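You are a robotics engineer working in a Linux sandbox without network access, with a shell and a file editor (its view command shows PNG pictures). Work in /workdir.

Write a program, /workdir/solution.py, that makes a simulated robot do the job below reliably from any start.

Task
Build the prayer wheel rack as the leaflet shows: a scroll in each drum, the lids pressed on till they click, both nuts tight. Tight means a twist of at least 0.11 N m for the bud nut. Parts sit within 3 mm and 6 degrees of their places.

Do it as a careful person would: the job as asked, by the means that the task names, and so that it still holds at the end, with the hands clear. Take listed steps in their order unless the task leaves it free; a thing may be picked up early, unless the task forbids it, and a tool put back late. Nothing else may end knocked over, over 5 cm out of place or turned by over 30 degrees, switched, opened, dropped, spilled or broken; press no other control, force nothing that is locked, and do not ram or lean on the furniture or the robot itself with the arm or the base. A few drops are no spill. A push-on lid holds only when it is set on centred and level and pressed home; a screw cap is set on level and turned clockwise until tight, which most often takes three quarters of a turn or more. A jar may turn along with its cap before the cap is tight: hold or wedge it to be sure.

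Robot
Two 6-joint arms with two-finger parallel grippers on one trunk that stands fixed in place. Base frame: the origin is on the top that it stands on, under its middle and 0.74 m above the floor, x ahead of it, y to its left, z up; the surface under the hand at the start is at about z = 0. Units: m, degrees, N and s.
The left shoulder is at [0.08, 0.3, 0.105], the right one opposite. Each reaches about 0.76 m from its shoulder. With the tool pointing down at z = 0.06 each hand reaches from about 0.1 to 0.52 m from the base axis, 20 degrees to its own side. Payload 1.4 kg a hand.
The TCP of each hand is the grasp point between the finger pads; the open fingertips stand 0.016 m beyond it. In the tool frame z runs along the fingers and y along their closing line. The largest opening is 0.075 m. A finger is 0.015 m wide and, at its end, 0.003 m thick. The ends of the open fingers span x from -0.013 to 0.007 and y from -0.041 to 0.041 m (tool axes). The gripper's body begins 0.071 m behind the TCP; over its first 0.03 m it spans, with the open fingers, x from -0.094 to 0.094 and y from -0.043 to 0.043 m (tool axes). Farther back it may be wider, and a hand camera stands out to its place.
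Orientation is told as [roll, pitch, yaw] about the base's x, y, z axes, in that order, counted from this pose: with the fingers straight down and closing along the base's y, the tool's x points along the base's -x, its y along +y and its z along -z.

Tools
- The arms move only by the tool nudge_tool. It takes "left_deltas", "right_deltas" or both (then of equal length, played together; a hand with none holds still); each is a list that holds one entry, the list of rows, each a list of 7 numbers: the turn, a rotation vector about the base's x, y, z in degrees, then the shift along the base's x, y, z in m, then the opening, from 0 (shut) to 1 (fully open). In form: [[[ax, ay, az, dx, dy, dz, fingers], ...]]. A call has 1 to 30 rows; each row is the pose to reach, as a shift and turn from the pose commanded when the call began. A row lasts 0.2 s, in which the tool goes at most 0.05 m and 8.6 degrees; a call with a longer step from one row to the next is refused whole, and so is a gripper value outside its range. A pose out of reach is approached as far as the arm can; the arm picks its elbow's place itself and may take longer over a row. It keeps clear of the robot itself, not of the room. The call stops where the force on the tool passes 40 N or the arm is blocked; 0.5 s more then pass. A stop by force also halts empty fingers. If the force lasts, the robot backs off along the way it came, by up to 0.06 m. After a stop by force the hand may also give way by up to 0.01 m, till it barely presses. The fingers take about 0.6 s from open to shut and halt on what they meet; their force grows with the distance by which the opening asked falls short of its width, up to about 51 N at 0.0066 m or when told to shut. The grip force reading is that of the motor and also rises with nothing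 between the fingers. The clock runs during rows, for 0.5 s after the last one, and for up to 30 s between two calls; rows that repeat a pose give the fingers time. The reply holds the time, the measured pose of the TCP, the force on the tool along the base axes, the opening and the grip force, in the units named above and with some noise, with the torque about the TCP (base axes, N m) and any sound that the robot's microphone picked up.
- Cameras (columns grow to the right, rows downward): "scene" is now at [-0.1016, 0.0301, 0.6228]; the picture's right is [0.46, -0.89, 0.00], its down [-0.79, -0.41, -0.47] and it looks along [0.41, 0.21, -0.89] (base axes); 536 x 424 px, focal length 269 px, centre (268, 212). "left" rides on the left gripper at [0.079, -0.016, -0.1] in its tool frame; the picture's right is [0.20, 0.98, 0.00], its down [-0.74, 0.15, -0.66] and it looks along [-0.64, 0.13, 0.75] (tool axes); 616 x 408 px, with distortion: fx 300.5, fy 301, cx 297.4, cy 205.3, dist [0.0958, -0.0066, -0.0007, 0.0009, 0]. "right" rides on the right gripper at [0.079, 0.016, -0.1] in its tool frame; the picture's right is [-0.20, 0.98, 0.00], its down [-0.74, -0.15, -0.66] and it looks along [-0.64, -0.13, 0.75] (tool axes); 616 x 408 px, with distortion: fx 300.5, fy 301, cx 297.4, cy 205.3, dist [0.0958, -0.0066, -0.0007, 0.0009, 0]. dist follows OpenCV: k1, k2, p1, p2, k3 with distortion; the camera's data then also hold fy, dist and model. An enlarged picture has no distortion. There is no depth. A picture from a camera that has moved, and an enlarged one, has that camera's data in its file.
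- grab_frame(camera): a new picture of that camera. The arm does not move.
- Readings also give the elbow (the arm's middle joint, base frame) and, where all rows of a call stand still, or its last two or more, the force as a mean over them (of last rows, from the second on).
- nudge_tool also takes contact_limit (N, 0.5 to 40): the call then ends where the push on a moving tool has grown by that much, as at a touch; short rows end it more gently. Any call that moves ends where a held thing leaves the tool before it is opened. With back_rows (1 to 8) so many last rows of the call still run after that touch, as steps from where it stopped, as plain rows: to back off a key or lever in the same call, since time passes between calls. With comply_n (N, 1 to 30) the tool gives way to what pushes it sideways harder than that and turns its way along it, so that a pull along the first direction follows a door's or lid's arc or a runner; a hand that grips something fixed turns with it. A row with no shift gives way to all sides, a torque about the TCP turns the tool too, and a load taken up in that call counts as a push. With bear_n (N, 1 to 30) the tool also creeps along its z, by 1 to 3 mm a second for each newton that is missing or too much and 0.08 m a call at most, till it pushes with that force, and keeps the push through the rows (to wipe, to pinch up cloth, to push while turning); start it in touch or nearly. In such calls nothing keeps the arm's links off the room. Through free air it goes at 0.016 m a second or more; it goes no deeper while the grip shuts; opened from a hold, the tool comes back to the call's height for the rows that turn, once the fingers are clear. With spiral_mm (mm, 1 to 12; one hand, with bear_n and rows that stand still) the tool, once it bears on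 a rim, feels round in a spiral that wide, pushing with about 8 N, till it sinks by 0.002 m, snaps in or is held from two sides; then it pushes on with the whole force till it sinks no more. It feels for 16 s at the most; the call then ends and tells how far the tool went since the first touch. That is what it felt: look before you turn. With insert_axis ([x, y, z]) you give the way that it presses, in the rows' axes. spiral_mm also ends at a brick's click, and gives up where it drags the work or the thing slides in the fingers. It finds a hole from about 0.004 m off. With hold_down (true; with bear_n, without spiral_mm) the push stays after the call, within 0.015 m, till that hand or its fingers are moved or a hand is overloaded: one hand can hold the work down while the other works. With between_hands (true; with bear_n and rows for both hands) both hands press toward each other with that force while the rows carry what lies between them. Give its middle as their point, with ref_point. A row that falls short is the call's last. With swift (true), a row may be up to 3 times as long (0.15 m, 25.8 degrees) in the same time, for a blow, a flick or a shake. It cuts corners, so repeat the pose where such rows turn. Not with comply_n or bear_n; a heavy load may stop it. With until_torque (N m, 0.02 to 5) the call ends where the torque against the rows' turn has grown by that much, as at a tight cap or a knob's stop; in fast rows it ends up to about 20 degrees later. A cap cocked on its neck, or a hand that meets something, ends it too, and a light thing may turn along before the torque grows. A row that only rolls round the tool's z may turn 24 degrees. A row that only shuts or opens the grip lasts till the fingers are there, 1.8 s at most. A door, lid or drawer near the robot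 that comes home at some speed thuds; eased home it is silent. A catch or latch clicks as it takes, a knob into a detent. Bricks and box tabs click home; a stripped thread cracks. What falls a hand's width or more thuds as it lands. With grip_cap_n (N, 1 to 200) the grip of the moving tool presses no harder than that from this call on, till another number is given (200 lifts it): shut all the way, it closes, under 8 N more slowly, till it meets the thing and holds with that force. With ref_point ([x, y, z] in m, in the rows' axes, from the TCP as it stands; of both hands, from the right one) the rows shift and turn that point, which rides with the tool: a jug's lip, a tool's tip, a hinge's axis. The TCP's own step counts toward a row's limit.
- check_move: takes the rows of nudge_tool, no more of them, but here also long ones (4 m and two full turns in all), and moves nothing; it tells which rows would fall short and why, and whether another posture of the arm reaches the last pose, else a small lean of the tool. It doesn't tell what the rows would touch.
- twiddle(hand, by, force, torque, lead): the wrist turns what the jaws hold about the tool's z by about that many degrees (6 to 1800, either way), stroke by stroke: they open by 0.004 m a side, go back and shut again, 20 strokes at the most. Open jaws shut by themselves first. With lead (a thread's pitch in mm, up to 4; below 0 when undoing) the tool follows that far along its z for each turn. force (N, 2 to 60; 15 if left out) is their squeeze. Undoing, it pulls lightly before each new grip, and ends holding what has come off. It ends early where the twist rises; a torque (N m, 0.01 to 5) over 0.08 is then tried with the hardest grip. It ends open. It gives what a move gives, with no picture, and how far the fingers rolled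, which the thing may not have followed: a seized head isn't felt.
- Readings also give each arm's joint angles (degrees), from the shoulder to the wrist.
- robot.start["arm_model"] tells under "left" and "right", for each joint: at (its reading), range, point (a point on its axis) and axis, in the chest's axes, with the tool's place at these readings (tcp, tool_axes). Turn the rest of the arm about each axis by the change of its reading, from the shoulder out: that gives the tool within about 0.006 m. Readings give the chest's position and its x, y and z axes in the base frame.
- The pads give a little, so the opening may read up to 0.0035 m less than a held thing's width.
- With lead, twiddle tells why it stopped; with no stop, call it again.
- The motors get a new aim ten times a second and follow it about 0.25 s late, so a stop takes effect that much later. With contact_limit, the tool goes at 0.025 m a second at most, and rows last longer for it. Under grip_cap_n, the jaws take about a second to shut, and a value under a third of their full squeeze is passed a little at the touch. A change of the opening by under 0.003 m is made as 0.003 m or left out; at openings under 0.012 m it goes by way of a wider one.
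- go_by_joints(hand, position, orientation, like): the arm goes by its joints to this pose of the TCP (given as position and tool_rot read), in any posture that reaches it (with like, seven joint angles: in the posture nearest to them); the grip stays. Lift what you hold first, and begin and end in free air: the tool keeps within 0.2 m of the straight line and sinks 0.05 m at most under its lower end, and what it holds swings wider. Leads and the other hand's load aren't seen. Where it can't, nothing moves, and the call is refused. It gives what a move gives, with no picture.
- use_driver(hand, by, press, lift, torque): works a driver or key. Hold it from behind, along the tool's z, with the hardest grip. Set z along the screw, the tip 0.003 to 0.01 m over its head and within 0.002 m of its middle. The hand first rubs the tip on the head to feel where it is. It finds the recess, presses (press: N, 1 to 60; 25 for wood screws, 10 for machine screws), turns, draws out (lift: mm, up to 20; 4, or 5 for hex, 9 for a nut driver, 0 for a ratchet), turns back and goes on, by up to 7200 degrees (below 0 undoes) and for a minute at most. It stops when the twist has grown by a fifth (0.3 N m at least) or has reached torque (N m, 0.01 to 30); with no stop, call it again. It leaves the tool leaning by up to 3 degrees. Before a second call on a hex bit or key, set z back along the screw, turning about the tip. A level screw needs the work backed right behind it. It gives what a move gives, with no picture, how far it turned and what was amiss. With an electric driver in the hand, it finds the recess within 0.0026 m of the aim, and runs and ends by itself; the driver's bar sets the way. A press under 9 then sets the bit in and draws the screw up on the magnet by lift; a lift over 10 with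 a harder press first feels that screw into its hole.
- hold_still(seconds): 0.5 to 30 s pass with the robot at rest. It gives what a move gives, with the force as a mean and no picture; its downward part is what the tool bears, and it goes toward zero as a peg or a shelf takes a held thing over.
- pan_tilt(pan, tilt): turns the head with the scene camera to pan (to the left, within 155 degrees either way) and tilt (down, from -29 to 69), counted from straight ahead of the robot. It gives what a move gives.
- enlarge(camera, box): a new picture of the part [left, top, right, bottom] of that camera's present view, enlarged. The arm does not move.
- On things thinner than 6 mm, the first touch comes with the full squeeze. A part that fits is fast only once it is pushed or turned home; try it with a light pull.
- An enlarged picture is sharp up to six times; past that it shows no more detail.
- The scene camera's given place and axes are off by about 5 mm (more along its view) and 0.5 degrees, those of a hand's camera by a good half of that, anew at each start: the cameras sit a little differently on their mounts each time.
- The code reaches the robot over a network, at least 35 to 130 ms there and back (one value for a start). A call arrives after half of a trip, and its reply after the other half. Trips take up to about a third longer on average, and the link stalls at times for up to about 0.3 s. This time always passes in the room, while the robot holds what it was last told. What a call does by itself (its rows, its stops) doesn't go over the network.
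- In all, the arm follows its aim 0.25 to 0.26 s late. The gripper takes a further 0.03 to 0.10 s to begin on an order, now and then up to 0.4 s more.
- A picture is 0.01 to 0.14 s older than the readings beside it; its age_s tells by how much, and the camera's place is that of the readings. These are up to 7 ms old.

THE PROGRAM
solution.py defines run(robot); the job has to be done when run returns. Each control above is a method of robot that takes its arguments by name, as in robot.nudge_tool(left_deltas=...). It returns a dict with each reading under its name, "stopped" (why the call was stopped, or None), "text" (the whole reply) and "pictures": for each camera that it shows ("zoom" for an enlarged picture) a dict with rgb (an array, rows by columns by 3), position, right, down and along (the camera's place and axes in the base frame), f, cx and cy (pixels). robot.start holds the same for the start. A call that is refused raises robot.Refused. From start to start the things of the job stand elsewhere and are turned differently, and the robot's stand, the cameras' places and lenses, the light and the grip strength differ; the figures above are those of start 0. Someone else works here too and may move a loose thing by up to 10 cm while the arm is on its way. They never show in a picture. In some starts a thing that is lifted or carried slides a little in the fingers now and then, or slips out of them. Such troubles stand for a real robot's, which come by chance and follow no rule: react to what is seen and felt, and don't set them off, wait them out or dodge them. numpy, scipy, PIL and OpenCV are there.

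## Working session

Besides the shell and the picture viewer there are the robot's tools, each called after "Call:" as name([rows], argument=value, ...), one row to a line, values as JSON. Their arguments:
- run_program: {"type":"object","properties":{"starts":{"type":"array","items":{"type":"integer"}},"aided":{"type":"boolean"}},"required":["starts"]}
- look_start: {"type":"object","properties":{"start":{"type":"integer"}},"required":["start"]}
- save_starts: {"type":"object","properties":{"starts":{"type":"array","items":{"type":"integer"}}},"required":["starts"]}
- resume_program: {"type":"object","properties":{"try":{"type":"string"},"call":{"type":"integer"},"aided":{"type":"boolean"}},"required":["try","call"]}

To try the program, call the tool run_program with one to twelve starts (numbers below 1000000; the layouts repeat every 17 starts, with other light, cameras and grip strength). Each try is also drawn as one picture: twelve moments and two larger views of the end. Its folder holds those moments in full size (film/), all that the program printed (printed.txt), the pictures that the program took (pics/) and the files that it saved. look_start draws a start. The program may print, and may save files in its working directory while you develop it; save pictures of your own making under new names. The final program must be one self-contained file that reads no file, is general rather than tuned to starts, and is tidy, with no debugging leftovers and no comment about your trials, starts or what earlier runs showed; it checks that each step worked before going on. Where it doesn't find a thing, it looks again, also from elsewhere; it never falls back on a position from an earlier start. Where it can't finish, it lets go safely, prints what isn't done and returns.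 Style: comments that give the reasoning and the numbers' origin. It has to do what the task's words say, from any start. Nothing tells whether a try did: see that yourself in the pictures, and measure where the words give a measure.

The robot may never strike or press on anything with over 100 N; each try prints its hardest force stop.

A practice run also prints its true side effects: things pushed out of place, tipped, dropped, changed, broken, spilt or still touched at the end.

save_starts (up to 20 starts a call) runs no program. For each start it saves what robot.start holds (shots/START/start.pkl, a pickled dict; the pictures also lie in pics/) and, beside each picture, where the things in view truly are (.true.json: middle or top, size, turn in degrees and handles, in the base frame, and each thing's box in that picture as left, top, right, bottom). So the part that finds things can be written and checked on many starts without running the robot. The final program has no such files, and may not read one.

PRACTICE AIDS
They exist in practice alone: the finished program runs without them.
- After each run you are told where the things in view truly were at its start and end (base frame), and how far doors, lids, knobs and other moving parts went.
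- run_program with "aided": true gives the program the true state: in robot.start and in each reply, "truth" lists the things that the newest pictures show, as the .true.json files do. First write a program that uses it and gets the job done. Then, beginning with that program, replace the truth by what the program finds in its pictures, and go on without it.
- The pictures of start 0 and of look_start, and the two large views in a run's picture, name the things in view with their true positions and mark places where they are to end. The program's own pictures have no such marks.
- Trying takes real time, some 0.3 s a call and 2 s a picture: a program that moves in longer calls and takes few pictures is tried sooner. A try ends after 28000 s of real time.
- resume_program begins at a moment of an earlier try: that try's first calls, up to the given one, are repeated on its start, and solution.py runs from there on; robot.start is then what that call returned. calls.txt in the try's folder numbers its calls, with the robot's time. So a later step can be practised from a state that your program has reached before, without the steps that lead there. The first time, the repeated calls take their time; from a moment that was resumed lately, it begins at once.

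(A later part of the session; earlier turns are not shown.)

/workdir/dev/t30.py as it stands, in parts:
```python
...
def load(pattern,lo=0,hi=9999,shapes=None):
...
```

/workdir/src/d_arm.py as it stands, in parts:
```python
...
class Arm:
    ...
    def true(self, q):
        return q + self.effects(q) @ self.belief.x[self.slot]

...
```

View /workdir/runs/055_start4082/pics/1106_right.png

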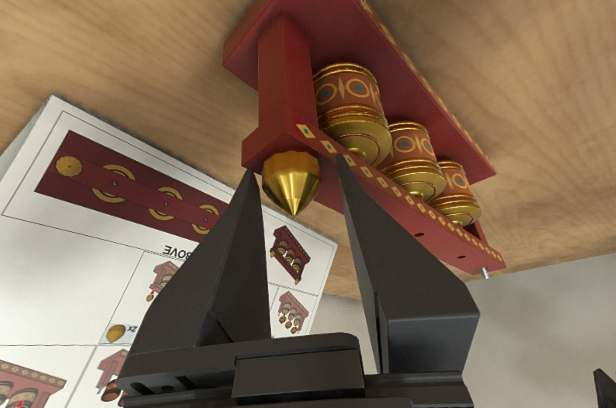

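Call:
run_program(starts=[4090,4091,4092,4094,4095,4110])

```text
start 4090: the program ran to its end; ended at 1313 s after 1420 calls; force stops 0; side effects: none; picture: runs/056_start4090/film.png
truly, at the start (base frame, m): wheel stand middle [0.335, 0.07, 0.066], turned 89.0 degrees; bearing bush middle [0.292, 0.573, 0.005], turned 75.0 degrees; wheel drum middle [0.231, 0.274, 0.024], turned -52.0 degrees; paper scroll middle [0.469, 0.323, 0.019], turned 96.0 degrees; paper scroll middle [0.243, -0.247, 0.019], turned 13.0 degrees; bearing bush middle [0.15, 0.031, 0.005], turned 96.0 degrees; wheel drum middle [0.223, -0.168, 0.024], turned 103.0 degrees; paper scroll middle [0.361, -0.256, 0.019], turned -159.0 degrees; top rail middle [0.228, 0.056, 0.008], turned -100.0 degrees; drum lid middle [0.314, 0.345, 0.013], turned 0.0 degrees; drum lid middle [0.371, -0.15, 0.013], turned -71.0 degrees; drum lid middle [0.304, -0.356, 0.013], turned -23.0 degrees; bud nut middle [0.115, 0.134, 0.014], turned 165.0 degrees; bud nut middle [0.154, -0.119, 0.014], turned 105.0 degrees; lid middle [0.635, -0.43, 0.104], turned -90.0 degrees; lid middle [0.545, -0.53, 0.104], turned -90.0 degrees
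truly, at the end (base frame, m): wheel stand middle [0.335, 0.07, 0.066], turned 89.0 degrees; wheel drum middle [0.336, 0.146, 0.059], turned -59.0 degrees; wheel drum middle [0.335, 0.07, 0.059], turned 157.0 degrees; wheel drum middle [0.334, -0.006, 0.059], turned 108.0 degrees; top rail middle [0.336, 0.07, 0.114], turned -91.0 degrees; drum lid middle [0.336, 0.146, 0.09], turned -43.0 degrees; drum lid middle [0.335, 0.07, 0.09], turned -44.0 degrees; drum lid middle [0.334, -0.006, 0.09], turned 30.0 degrees; bud nut middle [0.334, -0.058, 0.135], turned 113.0 degrees; bud nut middle [0.337, 0.198, 0.135], turned 150.0 degrees; lid middle [0.545, -0.53, 0.104], turned -90.0 degrees; cinnabar jar middle [0.545, -0.53, 0.054], turned -90.0 degrees; lid middle [0.585, 0.61, 0.065], turned -90.0 degrees; beeswax tin middle [0.585, 0.61, 0.035], turned -90.0 degrees
bush: the bush isn't seen where it was
nut: tight at 0.25 N m
nut: tight at 0.23 N m
The rack is built.

start 4091: the program ran to its end; ended at 1195 s after 1377 calls; force stops 0; side effects: none; picture: runs/056_start4091/film.png
truly, at the start (base frame, m): wheel stand middle [0.29, -0.03, 0.066], turned -90.0 degrees; bearing bush middle [0.138, -0.041, 0.005], turned 87.0 degrees; wheel drum middle [0.327, 0.433, 0.024], turned 73.0 degrees; paper scroll middle [0.44, 0.256, 0.019], turned -9.0 degrees; bearing bush middle [0.374, 0.252, 0.005], turned -121.0 degrees; wheel drum middle [0.44, 0.34, 0.024], turned 12.0 degrees; bearing bush middle [0.452, -0.217, 0.005], turned -11.0 degrees; wheel drum middle [0.277, -0.295, 0.024], turned 32.0 degrees; paper scroll middle [0.127, -0.13, 0.019], turned 175.0 degrees; top rail middle [0.197, -0.03, 0.008], turned -90.0 degrees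; drum lid middle [0.41, 0.101, 0.013], turned 17.0 degrees; drum lid middle [0.089, -0.522, 0.013], turned 8.0 degrees; drum lid middle [0.444, -0.346, 0.013], turned -48.0 degrees; bud nut middle [0.302, 0.167, 0.014], turned 98.0 degrees; bud nut middle [0.414, -0.469, 0.014], turned 125.0 degrees; lid middle [0.585, 0.51, 0.065], turned -90.0 degrees
truly, at the end (base frame, m): wheel stand middle [0.29, -0.03, 0.066], turned -90.0 degrees; wheel drum middle [0.29, -0.106, 0.059], turned -17.0 degrees; wheel drum middle [0.29, 0.046, 0.059], turned -54.0 degrees; wheel drum middle [0.29, -0.03, 0.059], turned 98.0 degrees; top rail middle [0.29, -0.03, 0.114], turned -90.0 degrees; drum lid middle [0.29, 0.046, 0.09], turned 10.0 degrees; drum lid middle [0.29, -0.106, 0.09], turned 121.0 degrees; drum lid middle [0.29, -0.03, 0.09], turned 6.0 degrees; bud nut middle [0.29, 0.098, 0.135], turned 140.0 degrees; lid middle [0.545, -0.63, 0.104], turned -90.0 degrees; cinnabar jar middle [0.545, -0.63, 0.054], turned -90.0 degrees; lid middle [0.585, 0.51, 0.065], turned -90.0 degrees
drum: the left arm stopped: stopped in row 6 (left hand): the held thing left the tool; the commanded pose is now the measured one
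nut: tight at 0.34 N m
nut: tight at 0.34 N m
The rack is built.

start 4092: the program ran to its end; ended at 1082 s after 1256 calls; force stops 0; side effects: none; picture: runs/056_start4092/film.png
truly, at the start (base frame, m): wheel stand middle [0.325, 0.311, 0.066], turned -74.0 degrees; wheel drum middle [0.13, 0.555, 0.024], turned 6.0 degrees; paper scroll middle [0.123, 0.468, 0.019], turned -66.0 degrees; wheel drum middle [0.27, 0.534, 0.024], turned 74.0 degrees; paper scroll middle [0.198, -0.131, 0.019], turned -99.0 degrees; bearing bush middle [0.141, 0.25, 0.005], turned -35.0 degrees; wheel drum middle [0.366, 0.06, 0.024], turned -76.0 degrees; paper scroll middle [0.288, -0.169, 0.019], turned -157.0 degrees; top rail middle [0.21, 0.279, 0.008], turned -89.0 degrees; drum lid middle [0.184, 0.752, 0.013], turned -90.0 degrees; drum lid middle [0.448, -0.001, 0.013], turned 168.0 degrees; drum lid middle [0.142, 0.05, 0.013], turned -156.0 degrees; bud nut middle [0.297, 0.63, 0.014], turned -2.0 degrees; bud nut middle [0.317, -0.018, 0.014], turned 130.0 degrees; lid middle [0.545, -0.33, 0.104], turned -90.0 degrees; cinnabar jar middle [0.545, -0.33, 0.054], turned -90.0 degrees
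truly, at the end (base frame, m): wheel stand middle [0.324, 0.311, 0.066], turned -74.0 degrees; top rail middle [0.324, 0.311, 0.114], turned -74.0 degrees; drum lid middle [0.304, 0.385, 0.09], turned -140.0 degrees; bud nut middle [0.289, 0.434, 0.135], turned -41.0 degrees; lid middle [0.545, -0.33, 0.104], turned -90.0 degrees; cinnabar jar middle [0.545, -0.33, 0.054], turned -90.0 degrees
nut: tight at 0.26 N m
nut: tight at 0.32 N m
The rack is built.

start 4094: the program ran to its end; ended at 1101 s after 1281 calls; force stops 0; side effects: none; picture: runs/056_start4094/film.png
truly, at the start (base frame, m): wheel stand middle [0.29, 0.27, 0.066], turned -90.0 degrees; bearing bush middle [0.408, 0.277, 0.005], turned 104.0 degrees; wheel drum middle [0.441, 0.518, 0.024], turned 155.0 degrees; paper scroll middle [0.141, 0.776, 0.019], turned 29.0 degrees; wheel drum middle [0.066, 0.503, 0.024], turned -27.0 degrees; paper scroll middle [0.489, -0.169, 0.019], turned 179.0 degrees; bearing bush middle [0.335, -0.044, 0.005], turned 159.0 degrees; wheel drum middle [0.185, -0.156, 0.024], turned -128.0 degrees; paper scroll middle [0.283, 0.067, 0.019], turned 167.0 degrees; top rail middle [0.173, 0.295, 0.008], turned 75.0 degrees; drum lid middle [0.164, 0.659, 0.013], turned -38.0 degrees; drum lid middle [0.427, 0.152, 0.013], turned 12.0 degrees; drum lid middle [0.284, -0.11, 0.013], turned 12.0 degrees; bud nut middle [0.21, 0.524, 0.014], turned -58.0 degrees; bud nut middle [0.076, 0.12, 0.014], turned -116.0 degrees; lid middle [0.545, -0.33, 0.104], turned -90.0 degrees
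truly, at the end (base frame, m): wheel stand middle [0.289, 0.27, 0.066], turned -90.0 degrees; wheel drum middle [0.289, 0.346, 0.059], turned -163.0 degrees; wheel drum middle [0.289, 0.27, 0.059], turned -141.0 degrees; wheel drum middle [0.289, 0.194, 0.059], turned -110.0 degrees; top rail middle [0.288, 0.271, 0.114], turned -90.0 degrees; drum lid middle [0.289, 0.346, 0.09], turned -91.0 degrees; drum lid middle [0.289, 0.194, 0.09], turned 30.0 degrees; drum lid middle [0.289, 0.27, 0.09], turned 66.0 degrees; bud nut middle [0.289, 0.398, 0.135], turned -112.0 degrees; bud nut middle [0.289, 0.142, 0.135], turned -168.0 degrees
scroll: the scroll isn't where the move was planned
nut: tight at 0.25 N m
nut: tight at 0.24 N m
The rack is built.

start 4095: the program ran to its end; ended at 1193 s after 1446 calls; force stops 0; side effects: none; picture: runs/056_start4095/film.png
truly, at the start (base frame, m): wheel stand middle [0.386, -0.192, 0.066], turned -45.0 degrees; bearing bush middle [0.193, -0.055, 0.005], turned 122.0 degrees; wheel drum middle [0.121, 0.048, 0.024], turned -47.0 degrees; paper scroll middle [0.005, 0.161, 0.019], turned 179.0 degrees; bearing bush middle [0.323, 0.079, 0.005], turned 7.0 degrees; wheel drum middle [0.079, -0.059, 0.024], turned 157.0 degrees; paper scroll middle [0.355, -0.483, 0.019], turned -104.0 degrees; bearing bush middle [0.176, -0.128, 0.005], turned -146.0 degrees; wheel drum middle [0.659, -0.18, 0.024], turned -155.0 degrees; paper scroll middle [0.627, -0.549, 0.019], turned -25.0 degrees; top rail middle [0.28, -0.303, 0.008], turned -18.0 degrees; drum lid middle [0.242, -0.019, 0.013], turned -51.0 degrees; drum lid middle [0.403, -0.039, 0.013], turned 99.0 degrees; drum lid middle [0.536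, -0.389, 0.013], turned 148.0 degrees; bud nut middle [0.313, 0.02, 0.014], turned -55.0 degrees; bud nut middle [0.567, -0.316, 0.014], turned -97.0 degrees
truly, at the end (base frame, m): wheel stand middle [0.386, -0.192, 0.066], turned -45.0 degrees; wheel drum middle [0.332, -0.139, 0.059], turned -152.0 degrees; top rail middle [0.386, -0.191, 0.114], turned -45.0 degrees; drum lid middle [0.332, -0.139, 0.09], turned 114.0 degrees; bud nut middle [0.295, -0.102, 0.135], turned -82.0 degrees; leaflet middle [0.54, 0.081, 0.133], turned -50.0 degrees; lid middle [0.194, 0.421, 0.065], turned -45.0 degrees; beeswax tin middle [0.194, 0.421, 0.035], turned -45.0 degrees
scroll: the right hand doesn't come to rest at the scroll
nut: tight at 0.23 N m
nut: tight at 0.26 N m
The rack is built.

start 4110: the program ran to its end; ended at 1405 s after 1484 calls; force stops 0; side effects: workroom ochre was pushed out of place; picture: runs/056_start4110/film.png
truly, at the start (base frame, m): wheel stand middle [0.254, -0.301, 0.066], turned -90.0 degrees; bearing bush middle [0.228, 0.029, 0.005], turned 167.0 degrees; wheel drum middle [0.06, -0.133, 0.024], turned -175.0 degrees; paper scroll middle [0.149, 0.108, 0.019], turned -88.0 degrees; bearing bush middle [0.179, -0.156, 0.005], turned -152.0 degrees; wheel drum middle [0.307, 0.103, 0.024], turned 177.0 degrees; wheel drum middle [0.201, -0.706, 0.024], turned 10.0 degrees; paper scroll middle [0.048, -0.786, 0.019], turned 135.0 degrees; top rail middle [0.382, -0.334, 0.008], turned 79.0 degrees; drum lid middle [0.374, -0.12, 0.013], turned -164.0 degrees; drum lid middle [0.292, -0.858, 0.013], turned 74.0 degrees; drum lid middle [0.176, -0.621, 0.013], turned 6.0 degrees; bud nut middle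 [0.437, -0.033, 0.014], turned -18.0 degrees; bud nut middle [0.295, -0.675, 0.014], turned 48.0 degrees; lid middle [0.585, 0.21, 0.065], turned -90.0 degrees; beeswax tin middle [0.585, 0.21, 0.035], turned -90.0 degrees
truly, at the end (base frame, m): wheel stand middle [0.254, -0.301, 0.066], turned -90.0 degrees; wheel drum middle [0.254, -0.302, 0.059], turned 120.0 degrees; wheel drum middle [0.254, -0.226, 0.059], turned 132.0 degrees; top rail middle [0.254, -0.301, 0.114], turned -90.0 degrees; drum lid middle [0.254, -0.226, 0.09], turned -157.0 degrees; drum lid middle [0.254, -0.302, 0.09], turned 96.0 degrees; bud nut middle [0.254, -0.429, 0.135], turned -96.0 degrees; bud nut middle [0.253, -0.173, 0.135], turned 127.0 degrees; lid middle [0.585, 0.21, 0.065], turned -90.0 degrees; beeswax tin middle [0.585, 0.21, 0.035], turned -90.0 degrees; lid middle [0.507, -0.712, 0.104], turned -90.0 degrees; ochre jar middle [0.507, -0.712, 0.054], turned -90.0 degrees; leaflet middle [0.611, -0.428, 0.133], turned -85.0 degrees
lid: the right arm stopped: stopped in row 5 (right hand): the held thing left the tool; the commanded pose is now the measured one
lid: the lid isn't made out from close by
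lid: the right arm stopped: stopped in row 6 (right hand): the held thing left the tool; the commanded pose is now the measured one
nut: tight at 0.20 N m
nut: tight at 0.20 N m
The rack is built.
```

View /workdir/runs/056_start4110/film.png

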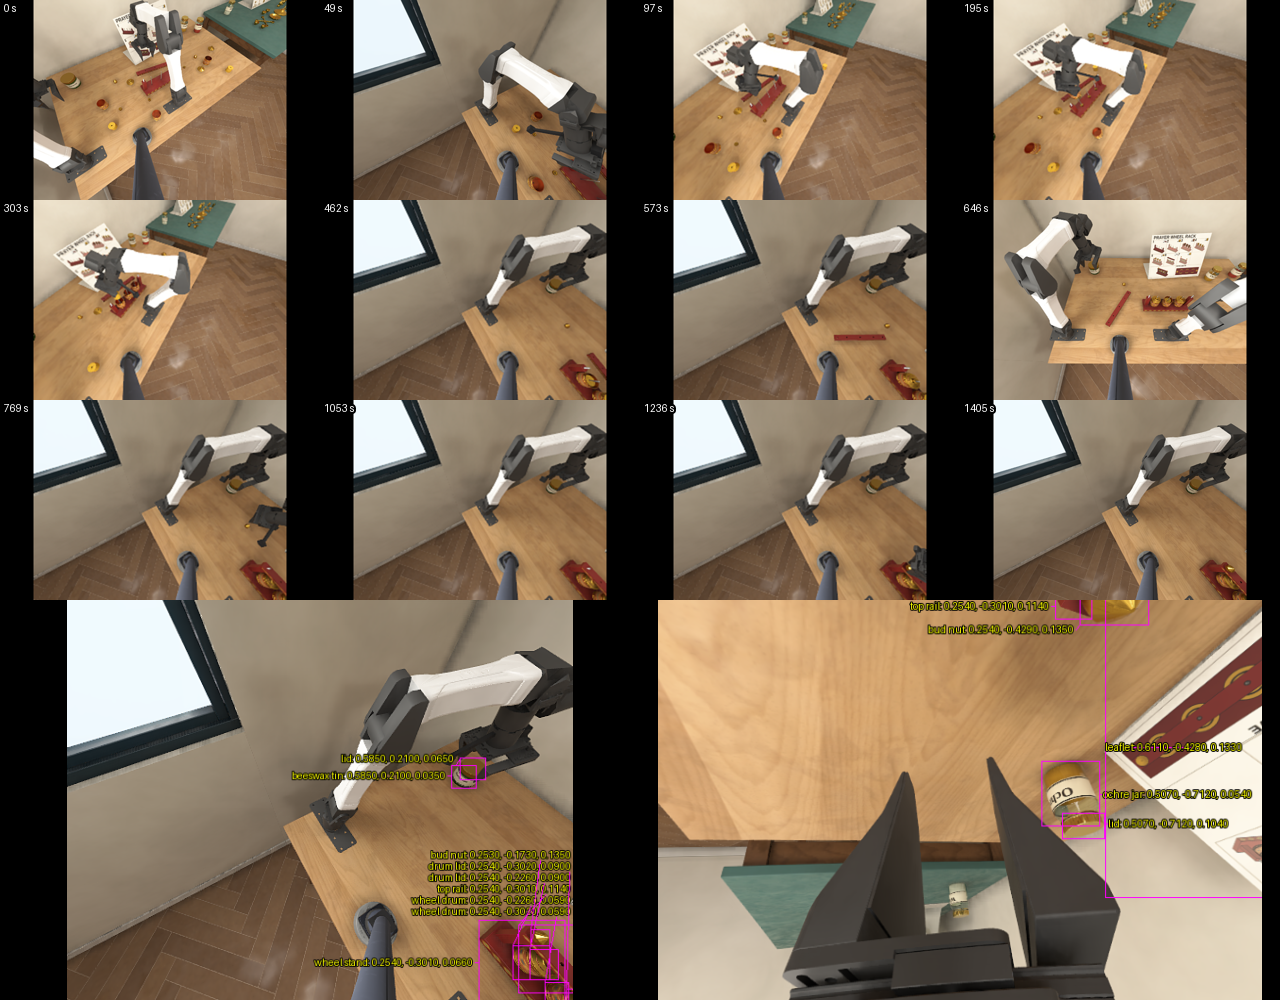

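```bash
cd /workdir; python - <<'E'
import json,glob
for f in glob.glob('shots/13/pics/*.true.json')+glob.glob('shots/13/*.true.json'):
    d=json.load(open(f))
    d=d if isinstance(d,list) else d.get('things',d)
    for t in d:
        s=json.dumps(t)
        if 'jar' in s or 'leaflet' in s: print(f,s[:250])
E
ls runs/056_start4110 runs/056_start4110/film; ls runs/056_start4110/pics | grep scene.png | tr '\n' ' '; cat runs/056_start4110/pics/$(ls runs/056_start4110/pics | grep right.json | sed -n 50p)
```

```text
runs/056_start4110:
calls.txt
film
film.png
pics
printed.txt
solution.py

runs/056_start4110/film:
00_0s.png
01_49s.png
02_97s.png
03_195s.png
04_303s.png
05_462s.png
06_573s.png
07_646s.png
08_769s.png
09_1053s.png
10_1236s.png
11_1405s.png
000_scene.png 005_scene.png 011_scene.png 017_scene.png 034_scene.png 048_scene.png 073_scene.png 092_scene.png 558_scene.png 569_scene.png 577_scene.png 753_scene.png 756_scene.png 768_scene.png 824_scene.png 830_scene.png 845_scene.png {"position": [0.1564, -0.5026, 0.2103], "right": [-0.5637, 0.8239, 0.0585], "down": [0.448, 0.2454, 0.8597], "along": [0.6939, 0.5109, -0.5074], "f": 300.5, "cx": 297.4, "cy": 205.3, "fy": 301.0, "dist": [0.0958, -0.0066, -0.0007, 0.0009, 0], "model": "radial", "age_s": 0.039}
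```

```bash
cd /workdir; grep -n -B8 "found lid \[ 0.64" runs/053_start2053/log.txt | cut -c1-200; grep -n -B8 "found lid \[ 0.21" runs/053_start3430/log.txt | cut -c1-200; ls runs/056_start4110/pics | grep png | awk -F_ '$1>440 && $1<900' | tr '\n' ' '; awk '$2>380 && $2<700 && NR%12==0' runs/056_start4110/calls.txt | tr '\n' ';'
```

```text
44-  40   25.8   like ['scroll'] [ 0.0537 -0.786   0.0004] share 0.84 fill 0.94 spill 0.00 wood 1.00
45-  40   25.8 fit scroll scene OK share 0.84 n 100 maha 0.1 d [-0.05  0.01 -0.   -0.06  0.24  0.57] sd [0.64 2.59 2.2 ] f 1278 swell 0.16
46-  40   25.8 found scroll [ 0.0538 -0.7864  0.0185] tilt 0 heading -0
47-  42   25.8   like ['lid'] [ 0.2251 -0.7445  0.0013] share 0.51 fill 0.73 spill 0.11 wood 0.76
48-  42   25.8 fit lid scene OK share 0.53 n 82 maha 0.2 d [-0.1   0.15 -0.   -1.11  2.23  0.52] sd [1.26 2.53 2.28] f 1278 swell 0.14
49-  42   25.8 found lid [ 0.2243 -0.7427  0.013 ] tilt 0 heading 0
50-  43   25.8   like ['lid'] [ 0.6458 -0.8224  0.0009] share 0.50 fill 0.60 spill 0.02 wood 0.88
51-  43   25.8 fit lid scene OK share 0.51 n 82 maha 0.1 d [ 0.01 -0.13  0.    0.85 -0.9   0.21] sd [3.11 3.02 2.47] f 1292 swell -0.01
52:  43   25.8 found lid [ 0.6467 -0.8234  0.013 ] tilt 0 heading -0
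40-  33   20.8 found scroll [ 0.3972 -0.567   0.0185] tilt 0 heading -0
41-  40   25.4 fit stand scene OK share 0.74 n 276 maha 4.9 d [ 0.02 -0.06 -0.04  2.07  7.14 -1.05] sd [0.2779 0.4255 0.7203] f 709 swell -0.50
42-  41   25.4   like ['nut'] [ 0.0572 -0.8119  0.0013] share 0.45 fill 0.97 spill 0.55 wood 0.43
43-  41   25.4   like ['scroll'] [ 0.0434 -0.7856  0.0002] share 0.82 fill 0.94 spill 0.00 wood 1.00
44-  41   25.4 fit scroll scene OK share 0.82 n 100 maha 0.0 d [ 0.03  0.07 -0.   -0.02  0.13  0.29] sd [0.6  2.58 2.15] f 1369 swell 0.09
45-  41   25.4 found scroll [ 0.0435 -0.7858  0.0185] tilt 0 heading 0
46-  42   25.4   like ['lid'] [ 0.2136 -0.7443  0.0006] share 0.59 fill 0.64 spill 0.08 wood 0.60
47-  42   25.4 fit lid scene OK share 0.58 n 82 maha 0.1 d [-0.13 -0.   -0.    0.2  -0.52  0.23] sd [1.2  2.55 2.24] f 1369 swell 0.06
48:  42   25.4 found lid [ 0.2139 -0.745   0.013 ] tilt 0 heading 0
443_right.png 444_zoom.png 447_right.png 448_zoom.png 451_right.png 452_zoom.png 457_right.png 458_zoom.png 462_right.png 463_zoom.png 466_right.png 467_zoom.png 470_right.png 471_zoom.png 474_right.png 475_zoom.png 478_right.png 479_zoom.png 484_right.png 485_zoom.png 491_right.png 492_zoom.png 495_right.png 496_zoom.png 499_right.png 500_zoom.png 504_right.png 505_zoom.png 510_right.png 511_zoom.png 514_right.png 515_zoom.png 518_right.png 519_zoom.png 522_right.png 523_zoom.png 527_right.png 528_zoom.png 534_right.png 535_zoom.png 539_right.png 540_zoom.png 543_right.png 544_zoom.png 548_right.png 549_zoom.png 558_scene.png 559_zoom.png 560_zoom.png 561_zoom.png 562_zoom.png 563_zoom.png 564_zoom.png 565_zoom.png 566_zoom.png 567_zoom.png 569_scene.png 570_zoom.png 571_zoom.png 572_zoom.png 573_zoom.png 574_zoom.png 575_zoom.png 577_scene.png 578_zoom.png 582_right.png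 583_zoom.png 586_right.png 587_zoom.png 590_right.png 591_zoom.png 595_right.png 596_zoom.png 600_right.png 601_zoom.png 604_right.png 605_zoom.png 609_right.png 610_zoom.png 620_right.png 621_zoom.png 627_right.png 628_zoom.png 631_right.png 632_zoom.png 635_right.png 636_zoom.png 640_right.png 641_zoom.png 645_right.png 646_zoom.png 650_right.png 651_zoom.png 654_right.png 655_zoom.png 658_right.png 659_zoom.png 672_right.png 673_zoom.png 679_right.png 682_right.png 685_right.png 689_right.png 714_right.png 722_right.png 728_right.png 729_zoom.png 733_right.png 734_zoom.png 739_right.png 740_zoom.png 741_right.png 742_zoom.png 743_zoom.png 744_zoom.png 745_zoom.png 746_zoom.png 753_scene.png 754_zoom.png 756_scene.png 757_zoom.png 758_zoom.png 759_zoom.png 760_zoom.png 761_zoom.png 762_zoom.png 763_zoom.png 764_zoom.png 765_zoom.png 766_zoom.png 768_scene.png 769_zoom.png 770_zoom.png 771_zoom.png 772_zoom.png 773_zoom.png 774_zoom.png 775_left.png 776_zoom.png 777_zoom.png 778_right.png 779_zoom.png 780_zoom.png 781_zoom.png 782_zoom.png 786_right.png 787_zoom.png 791_right.png 792_zoom.png 798_right.png 799_zoom.png 803_right.png 805_zoom.png 808_right.png 809_zoom.png 812_right.png 813_zoom.png 824_scene.png 825_zoom.png 826_zoom.png 827_zoom.png 828_zoom.png 830_scene.png 831_zoom.png 832_zoom.png 833_zoom.png 834_zoom.png 835_zoom.png 836_zoom.png 837_zoom.png 838_zoom.png 839_zoom.png 840_zoom.png 841_zoom.png 842_zoom.png 843_zoom.png 845_scene.png 846_zoom.png 847_zoom.png 848_left.png 849_zoom.png 850_zoom.png 851_right.png 852_zoom.png 853_zoom.png 854_zoom.png 855_zoom.png 856_zoom.png 860_right.png 861_zoom.png 865_right.png 866_zoom.png 872_right.png 873_zoom.png 877_right.png 878_zoom.png 881_right.png 882_zoom.png 886_right.png 887_zoom.png 891_right.png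 892_zoom.png 896_right.png 897_zoom.png 492 385.3 s check_move;504 396.8 s nudge_tool;516 405.7 s go_by_joints;528 410.1 s enlarge;540 416.6 s enlarge;552 426.9 s grab_frame;564 436.4 s check_move;576 443.9 s check_move;588 455.3 s grab_frame;600 462.5 s grab_frame;612 475.7 s check_move;624 484.7 s check_move;636 494.9 s check_move;648 505.4 s grab_frame;660 525.7 s check_move;672 551.6 s check_move;684 568.6 s nudge_tool;696 576.5 s enlarge;708 586.4 s nudge_tool;720 593.1 s enlarge;732 599.4 s enlarge;744 607.5 s check_move;756 623.5 s check_move;768 631.6 s enlarge;780 641.9 s enlarge;792 649.2 s enlarge;804 656.6 s enlarge;816 664.2 s enlarge;828 678.6 s enlarge;840 689.7 s grab_frame;852 699.7 s check_move;
```

```bash
cd /workdir; cat src/g_skills.py | grep -v '#DEV' | sed -n 1,150p; grep -n -A32 "^def raking" src/f_plan.py; grep -n -A40 "^def outlooks" src/f_plan.py
```

```text
# ---------------------------------------------------------------------------------------------
# Handling. Every move near a part ends with a picture and is corrected from it.
# ---------------------------------------------------------------------------------------------

def examine(rig, view, thing, *doubts):
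    """Find a thing in a view. A small part's distance shows only in its size, so it is enlarged."""
    if not rig.observe(view, thing, *doubts):
        return False
    if thing.name in ROUND:
        rig.observe(rig.closer(view, thing.middle(), 0.042 if thing.name == "drum" else 0.03), thing)
    return True


def look(rig, arm, thing=None):
    """Find the arm's load, and a thing on the table, in one picture of the hand's camera."""
    view = rig.picture(arm)
    if arm.load and not examine(rig, view, arm.load, *IN_HAND):
        raise Setback(f"the {arm.load.name} isn't seen in the fingers")
    if thing:
        planned = thing.pose()
        # The rail leaves so little to be seen of the stand under it that a wide search would go
        # astray. What sits on the stand can't have gone far by itself.
        covered = arm.load and arm.load.name == "rail" and rig.from_stand(arm.load.middle()) < 0
        if not examine(rig, view, thing, *ON_TABLE[:2 if covered or thing.carrier else 3]):
            if thing in rig.loose():
                rig.lose(thing)
            raise Setback(f"the {thing.name} isn't seen where it was")
        if norm((thing.pose() - planned)[:3, 3]) > 0.015:  # more than the plan's margins allow for
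            raise Setback(f"the {thing.name} isn't where the move was planned")
    return view


def inspect(rig, part):
    """See from three sides which way up a part is, for from one side several rests can look alike."""
    def novelty(cameras):  # best from other sides than before, and from about half way up
        rays = unit(cameras[:, :3, 3] - part.middle())
        return -np.max([rays @ ray for ray in sights] + [0.5 * np.abs(rays[:, 2] - 0.7)], 0)

    def support(match):
        def alike(spot, tilt):
            cosine = spot[:3, 0] @ match[2][:3, 0] if tilt % 180 else 1
            return tilt == match[3] and (abs(cosine) if part.name in EITHER_WAY_UP else cosine) > 0.85

        return sum(max([0] + [m[0] - 1 for m in ballot if alike(*m[2:])]) for ballot in ballots) + 0.05 * (not match[3])

    sights, ballots = [], []
    try:
        for _ in range(3):
            arm, posture = vantage(rig, part.middle(), (0.17, 0.22, 0.3), novelty)
            travel(rig, arm, posture)
            view = rig.picture(arm)
            rig.observe_landmarks(view)
            view = rig.closer(view, part.middle(), 0.06)
            sights.append(unit(view.camera()[:3, 3] - part.middle()))
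            ballots.append(rig.rests_seen(view, part))
    finally:  # where no hand can look, it has to be taken for what it seemed
        part.doubtful = False
    best = max(itertools.chain(*ballots), key=lambda match: support(match) + 0.01 * match[0], default=None)
    if not best or support(best) < 0.25:
        rig.lose(part)
        rig.scan(rig.picture(arm))  # it may be a part of another kind
        raise Setback(f"the {part.name} isn't made out from close by")
    part.put(None, settled(best[2]), on_table(6, 8 if best[3] % 180 else 0.1), best[3])
    rig.observe(view, part)
    # What stopped a rolling part, and is wider than a jar, is the leaflet's front.
    if rig.clutter[norm(GRID - part.middle(), axis=-1) < 0.14].min() < -0.075:
        rig.fronts.append(part.middle())


def align(rig, arm, thing, goal, point, degrees, mm, slack=0.2):
    """Look and correct till the tool is at goal() within these limits, judged at one of its points.
    With each try the limits grow by the share slack, for a stretched arm can't be set so finely."""
    for attempt in range(6):
        look(rig, arm, thing)
        off = norm(miss(arm.pose(), goal(), point) / np.sqrt(np.diag(spread(degrees, mm))))
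        if off < 1 + slack * attempt:
            return
        arm.settle(goal())
    raise Setback(f"the {arm.hand} hand doesn't come to rest at the {thing.name}")


def rise(arm, height):
    """Lift the hand straight up; it leans only from where the wrist can't go on without."""
    arm.follow(arm.posture(lifted(arm, arm.pose(), np.linspace(0, height, int(height / 0.015) + 2)[1:])), learn=0)


def check_grip(arm, kind):
    """The pads give by up to 3.5 mm; outside of that the fingers hold something else, or nothing."""
    if not -4.5 * MM < arm.width - kind.width < 2 * MM:
        raise Setback(f"the fingers read {arm.width / MM:.1f} mm on a {kind.name}")


def reach_for(rig, arm, part, goal):
    """Bring the open fingers round a part; goal(height) is the tool's pose that far above the hold."""
    kind, arm.aim = part.kind, goal()
    arm.opening = open_width(kind) / OPEN
    travel(rig, arm, arm.posture(lifted(arm, goal(), 0.06)))
    look(rig, arm, part)
    top = carried(part.pose(), part_balls(part.name))[:, 2:].sum(1).max()
    above = top + 0.007 - tip_height(goal())  # the fingertips just clear the part
    lean = inv(goal(above)) @ lifted(arm, goal(), above)
    arm.line(goal(above) @ lean)
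    align(rig, arm, part, lambda: goal(above) @ lean, kind.pad, 3, (4, 4, 5))
    arm.line(goal(), 0.008)
    align(rig, arm, part, goal, kind.pad, 2, (2.2, 2.2, 2))


def grip(rig, arm, part, hold, facing):
    kind = part.kind
    reach_for(rig, arm, part, lambda height=0.0: shift(z=height) @ part.pose() @ facing @ hold)
    # The pads centre the part and square it to themselves; its other offsets stay as they were.
    line = np.abs(hold[:3, 1])
    offset = gap(inv(hold), inv(arm.pose()) @ part.pose() @ facing) * np.r_[line, 1 - line]
    arm.set_fingers(0, kind.grip)
    check_grip(arm, kind)
    part.put(arm, inv(hold) @ step(offset), spread((0.7, 1.2, 0.5), (1.2, 0.5, 1.2)), part.tilt)
    arm.load, part.kind = part, kind


def take(rig, arm, part, hold, facing):
    grip(rig, arm, part, hold, facing)
    rise(arm, 0.06)
    check_grip(arm, part.kind)
    look(rig, arm)


def let_go(arm, *where):
    """Open a little and note where the load now is, as for Thing.put."""
    part, width, arm.load = arm.load, arm.load.kind.width, None
    part.put(*where)
    arm.set_fingers(width + 0.007)


def set_down(rig, arm, spots):
    """Put the load on the handiest of these free spots. One that had fallen over is turned as far
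    toward upright as the hand can go, or else laid so that it suits the next swing best."""
    part, grasped = arm.load, inv(arm.load.local())
    across, along = (turn(1, SLANTS) @ grasped)[:, 2, 1:3].T  # how the closing line and the fingers rise
    downward = (along < -0.45) & (np.abs(across) < np.abs(across).min() + 0.15)
    tilts = SLANTS[downward] if part.tilt else [0]
    flats = np.reshape([spot @ headings(part.kind) for spot in spots], (-1, 1, 4, 4))
    poses = flats @ np.array([lying(part.name, tilt) for tilt in tilts])
    if part.tilt:
        rests, (drops, costs) = outcome(part.kind, tilts)[0], landings(rig, arm, part, poses @ grasped)
        costs += prospects(rig, part, spots)[0][downward].reshape(len(tilts), -1).T
        poses[..., 2, 3] += drops
    else:
        rests, costs = tilts, table_costs(rig, arm, part.kind, shift(z=2 * MM) @ poses @ grasped)
277:def raking(rig, arm, part, hold):
278-    """The best stroke with which the rail, hanging from the hand like a hoe's blade, draws a far part
279-    in: its cost, and the rail's poses above the table beyond the part, on it there, and at the end."""
280-    away, best = part.middle() - base_of(arm.hand), (np.inf, None)
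281-    balls, extent = carried(inv(hold), part_balls("rail")), norm(part_balls(part.name)[:, :2], axis=1).max()
282-    top = 2 * part.middle()[2]
283-    for aside, lean in itertools.product((0, -15, 15, -30, 30), (5, 15, 25)):
284-        touch = extent + top * np.tan(np.radians(lean))
285-        end = touch - 0.02 - (norm(away[:2]) - HANDY) / np.cos(np.radians(aside))  # the rail gives by 2 cm
286-        # The way is checked 6 cm beyond its end, for the part that is pushed ahead needs room too.
287-        stops = [shift(touch + 0.02, 0, top + 0.025)]
288-        stops += [shift(x) for x in (touch + 0.02, end, *np.linspace(touch, end - 0.06, 8))]
289-        poses = (shift(*part.middle()[:2]) @ turn(2, heading(away) + aside) @ np.array(stops)
290-                 @ turn(1, -90 - lean) @ shift(SHAPES["rail"][0].half[0], 0, -KINDS["rail"].height))
291-        Q, costs = pose_cost(arm, shift(z=0.012) @ poses @ hold)
292-        if costs.max() < best[0]:
293-            cost = costs.max() + tightness(room(rig, arm, Q, KINDS["rail"].width, balls, part).min()) + abs(aside) / 60
294-            best = min(best, (cost, poses[:3]), key=lambda entry: entry[0])
295-    return best
296-
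297-
298-def choose(rig, parts, gives):
299-    """Given what each of some uses costs by arm and hold, which to serve next, and what to take for it
300-    and how: (the use's index, arm, part, hold, facing, spot). The tool's pose in the part's axes is
301-    facing @ hold. With a spot the part is only set down there: it is in the way of another one, or no
302-    single hold suits both the table and the use."""
303-    takes, facings = zip(*(hold_costs(rig, part, part.pose()) for part in parts))
304-    liking = grasps(parts[0].kind)[1]
305-    direct = np.array([[(take + give).min() for give in gives] for take in takes])
306-    relayed = np.array([[take.min() + (give + liking).min() + RELAY for give in gives] for take in takes])
307-    costs = np.minimum(np.minimum(direct, relayed), 99)
308-    count = min(costs.shape)
309-    pairings = [list(zip(p, s)) for p in itertools.combinations(range(len(parts)), count)
490:def outlooks(rig, arm, point, distances, margin):
491-    """Postures from which the hand's camera sees a point above the fingers in its picture."""
492-    aims = [apply(arm.lens, d * unit(np.array([0, -0.3, 1]))) for d in distances]
493-    poses = np.array([shift(*point) @ pointing(YAWS, tilt) @ shift(*-aim)
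494-                      for tilt in range(-30, 50, 10) for aim in aims]).reshape(-1, 4, 4)
495-    Q = arm.posture(poses)
496-    known = (np.abs(Q[:, 0]) < 110) | (from_bases(poses[:, :3, 3]) < 0.2)  # no camera has seen far behind the arms
497-    Q = Q[(room_in_joints(Q) > 5) & (np.abs(Q[:, 4]) < 45) & known]
498-    clear = room(rig, arm, Q, OPEN)
499-    return Q[clear > np.clip(0.75 * clear.max(initial=0), 0.02, margin)]
500-
501-
502-def vantage(rig, point, distances, merit):
503-    """An arm and a posture from which a point is in plain sight; merit rates an array of camera poses."""
504-    options = []
505-    for arm in rig.arms:
506-        Q = outlooks(rig, arm, point, distances, 0.04) if not arm.load else []
507-        if len(Q):
508-            cost = 0.1 * posture_cost(Q) + 0.2 * blindness(rig, arm, Q, np.tile(point, (len(Q), 1)), None)
509-            cost += 0.15 * (point[1] * SIDE[arm.hand] < 0) - merit(forward(arm.hand, arm.true(Q)) @ arm.lens)
510-            options.append((cost.min(), arm, Q[cost.argmin()]))
511-    if not options:
512-        raise Setback("no hand can look there")
513-    return min(options, key=lambda option: option[0])[1:]
514-
515-
516-def coverage(cameras, points):
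517-    """How well each camera pose shows each point: above the fingers, and steeply, as less is then hidden."""
518-    x, y, depth = np.moveaxis(apply(inv(cameras), points), -1, 0)
519-    shown = (np.abs(x) < 0.9 * depth) & (np.abs(y / depth + 0.3) < 0.3) & (depth < 0.6)
520-    return shown * unit(cameras[..., None, :3, 3] - points)[..., 2] ** 2
```

```bash
cd /workdir; python - <<'E'
import cv2,numpy as np
d='runs/056_start4110/pics/'
names=['558_scene','562_zoom','563_zoom','564_zoom','565_zoom','566_zoom','567_zoom','620_right','658_right','672_right','679_right','682_right','685_right','689_right','714_right','722_right','728_right','729_zoom','733_right','734_zoom']
ims=[]
for n in names:
    im=cv2.imread(d+n+'.png'); im=cv2.resize(im,(400,280)); cv2.putText(im,n,(4,16),0,0.55,(0,255,255),2); ims.append(im)
cv2.imwrite('/tmp/o.png',np.vstack([np.hstack(ims[i:i+5]) for i in range(0,20,5)]))
E
```

```text
(no output)
```

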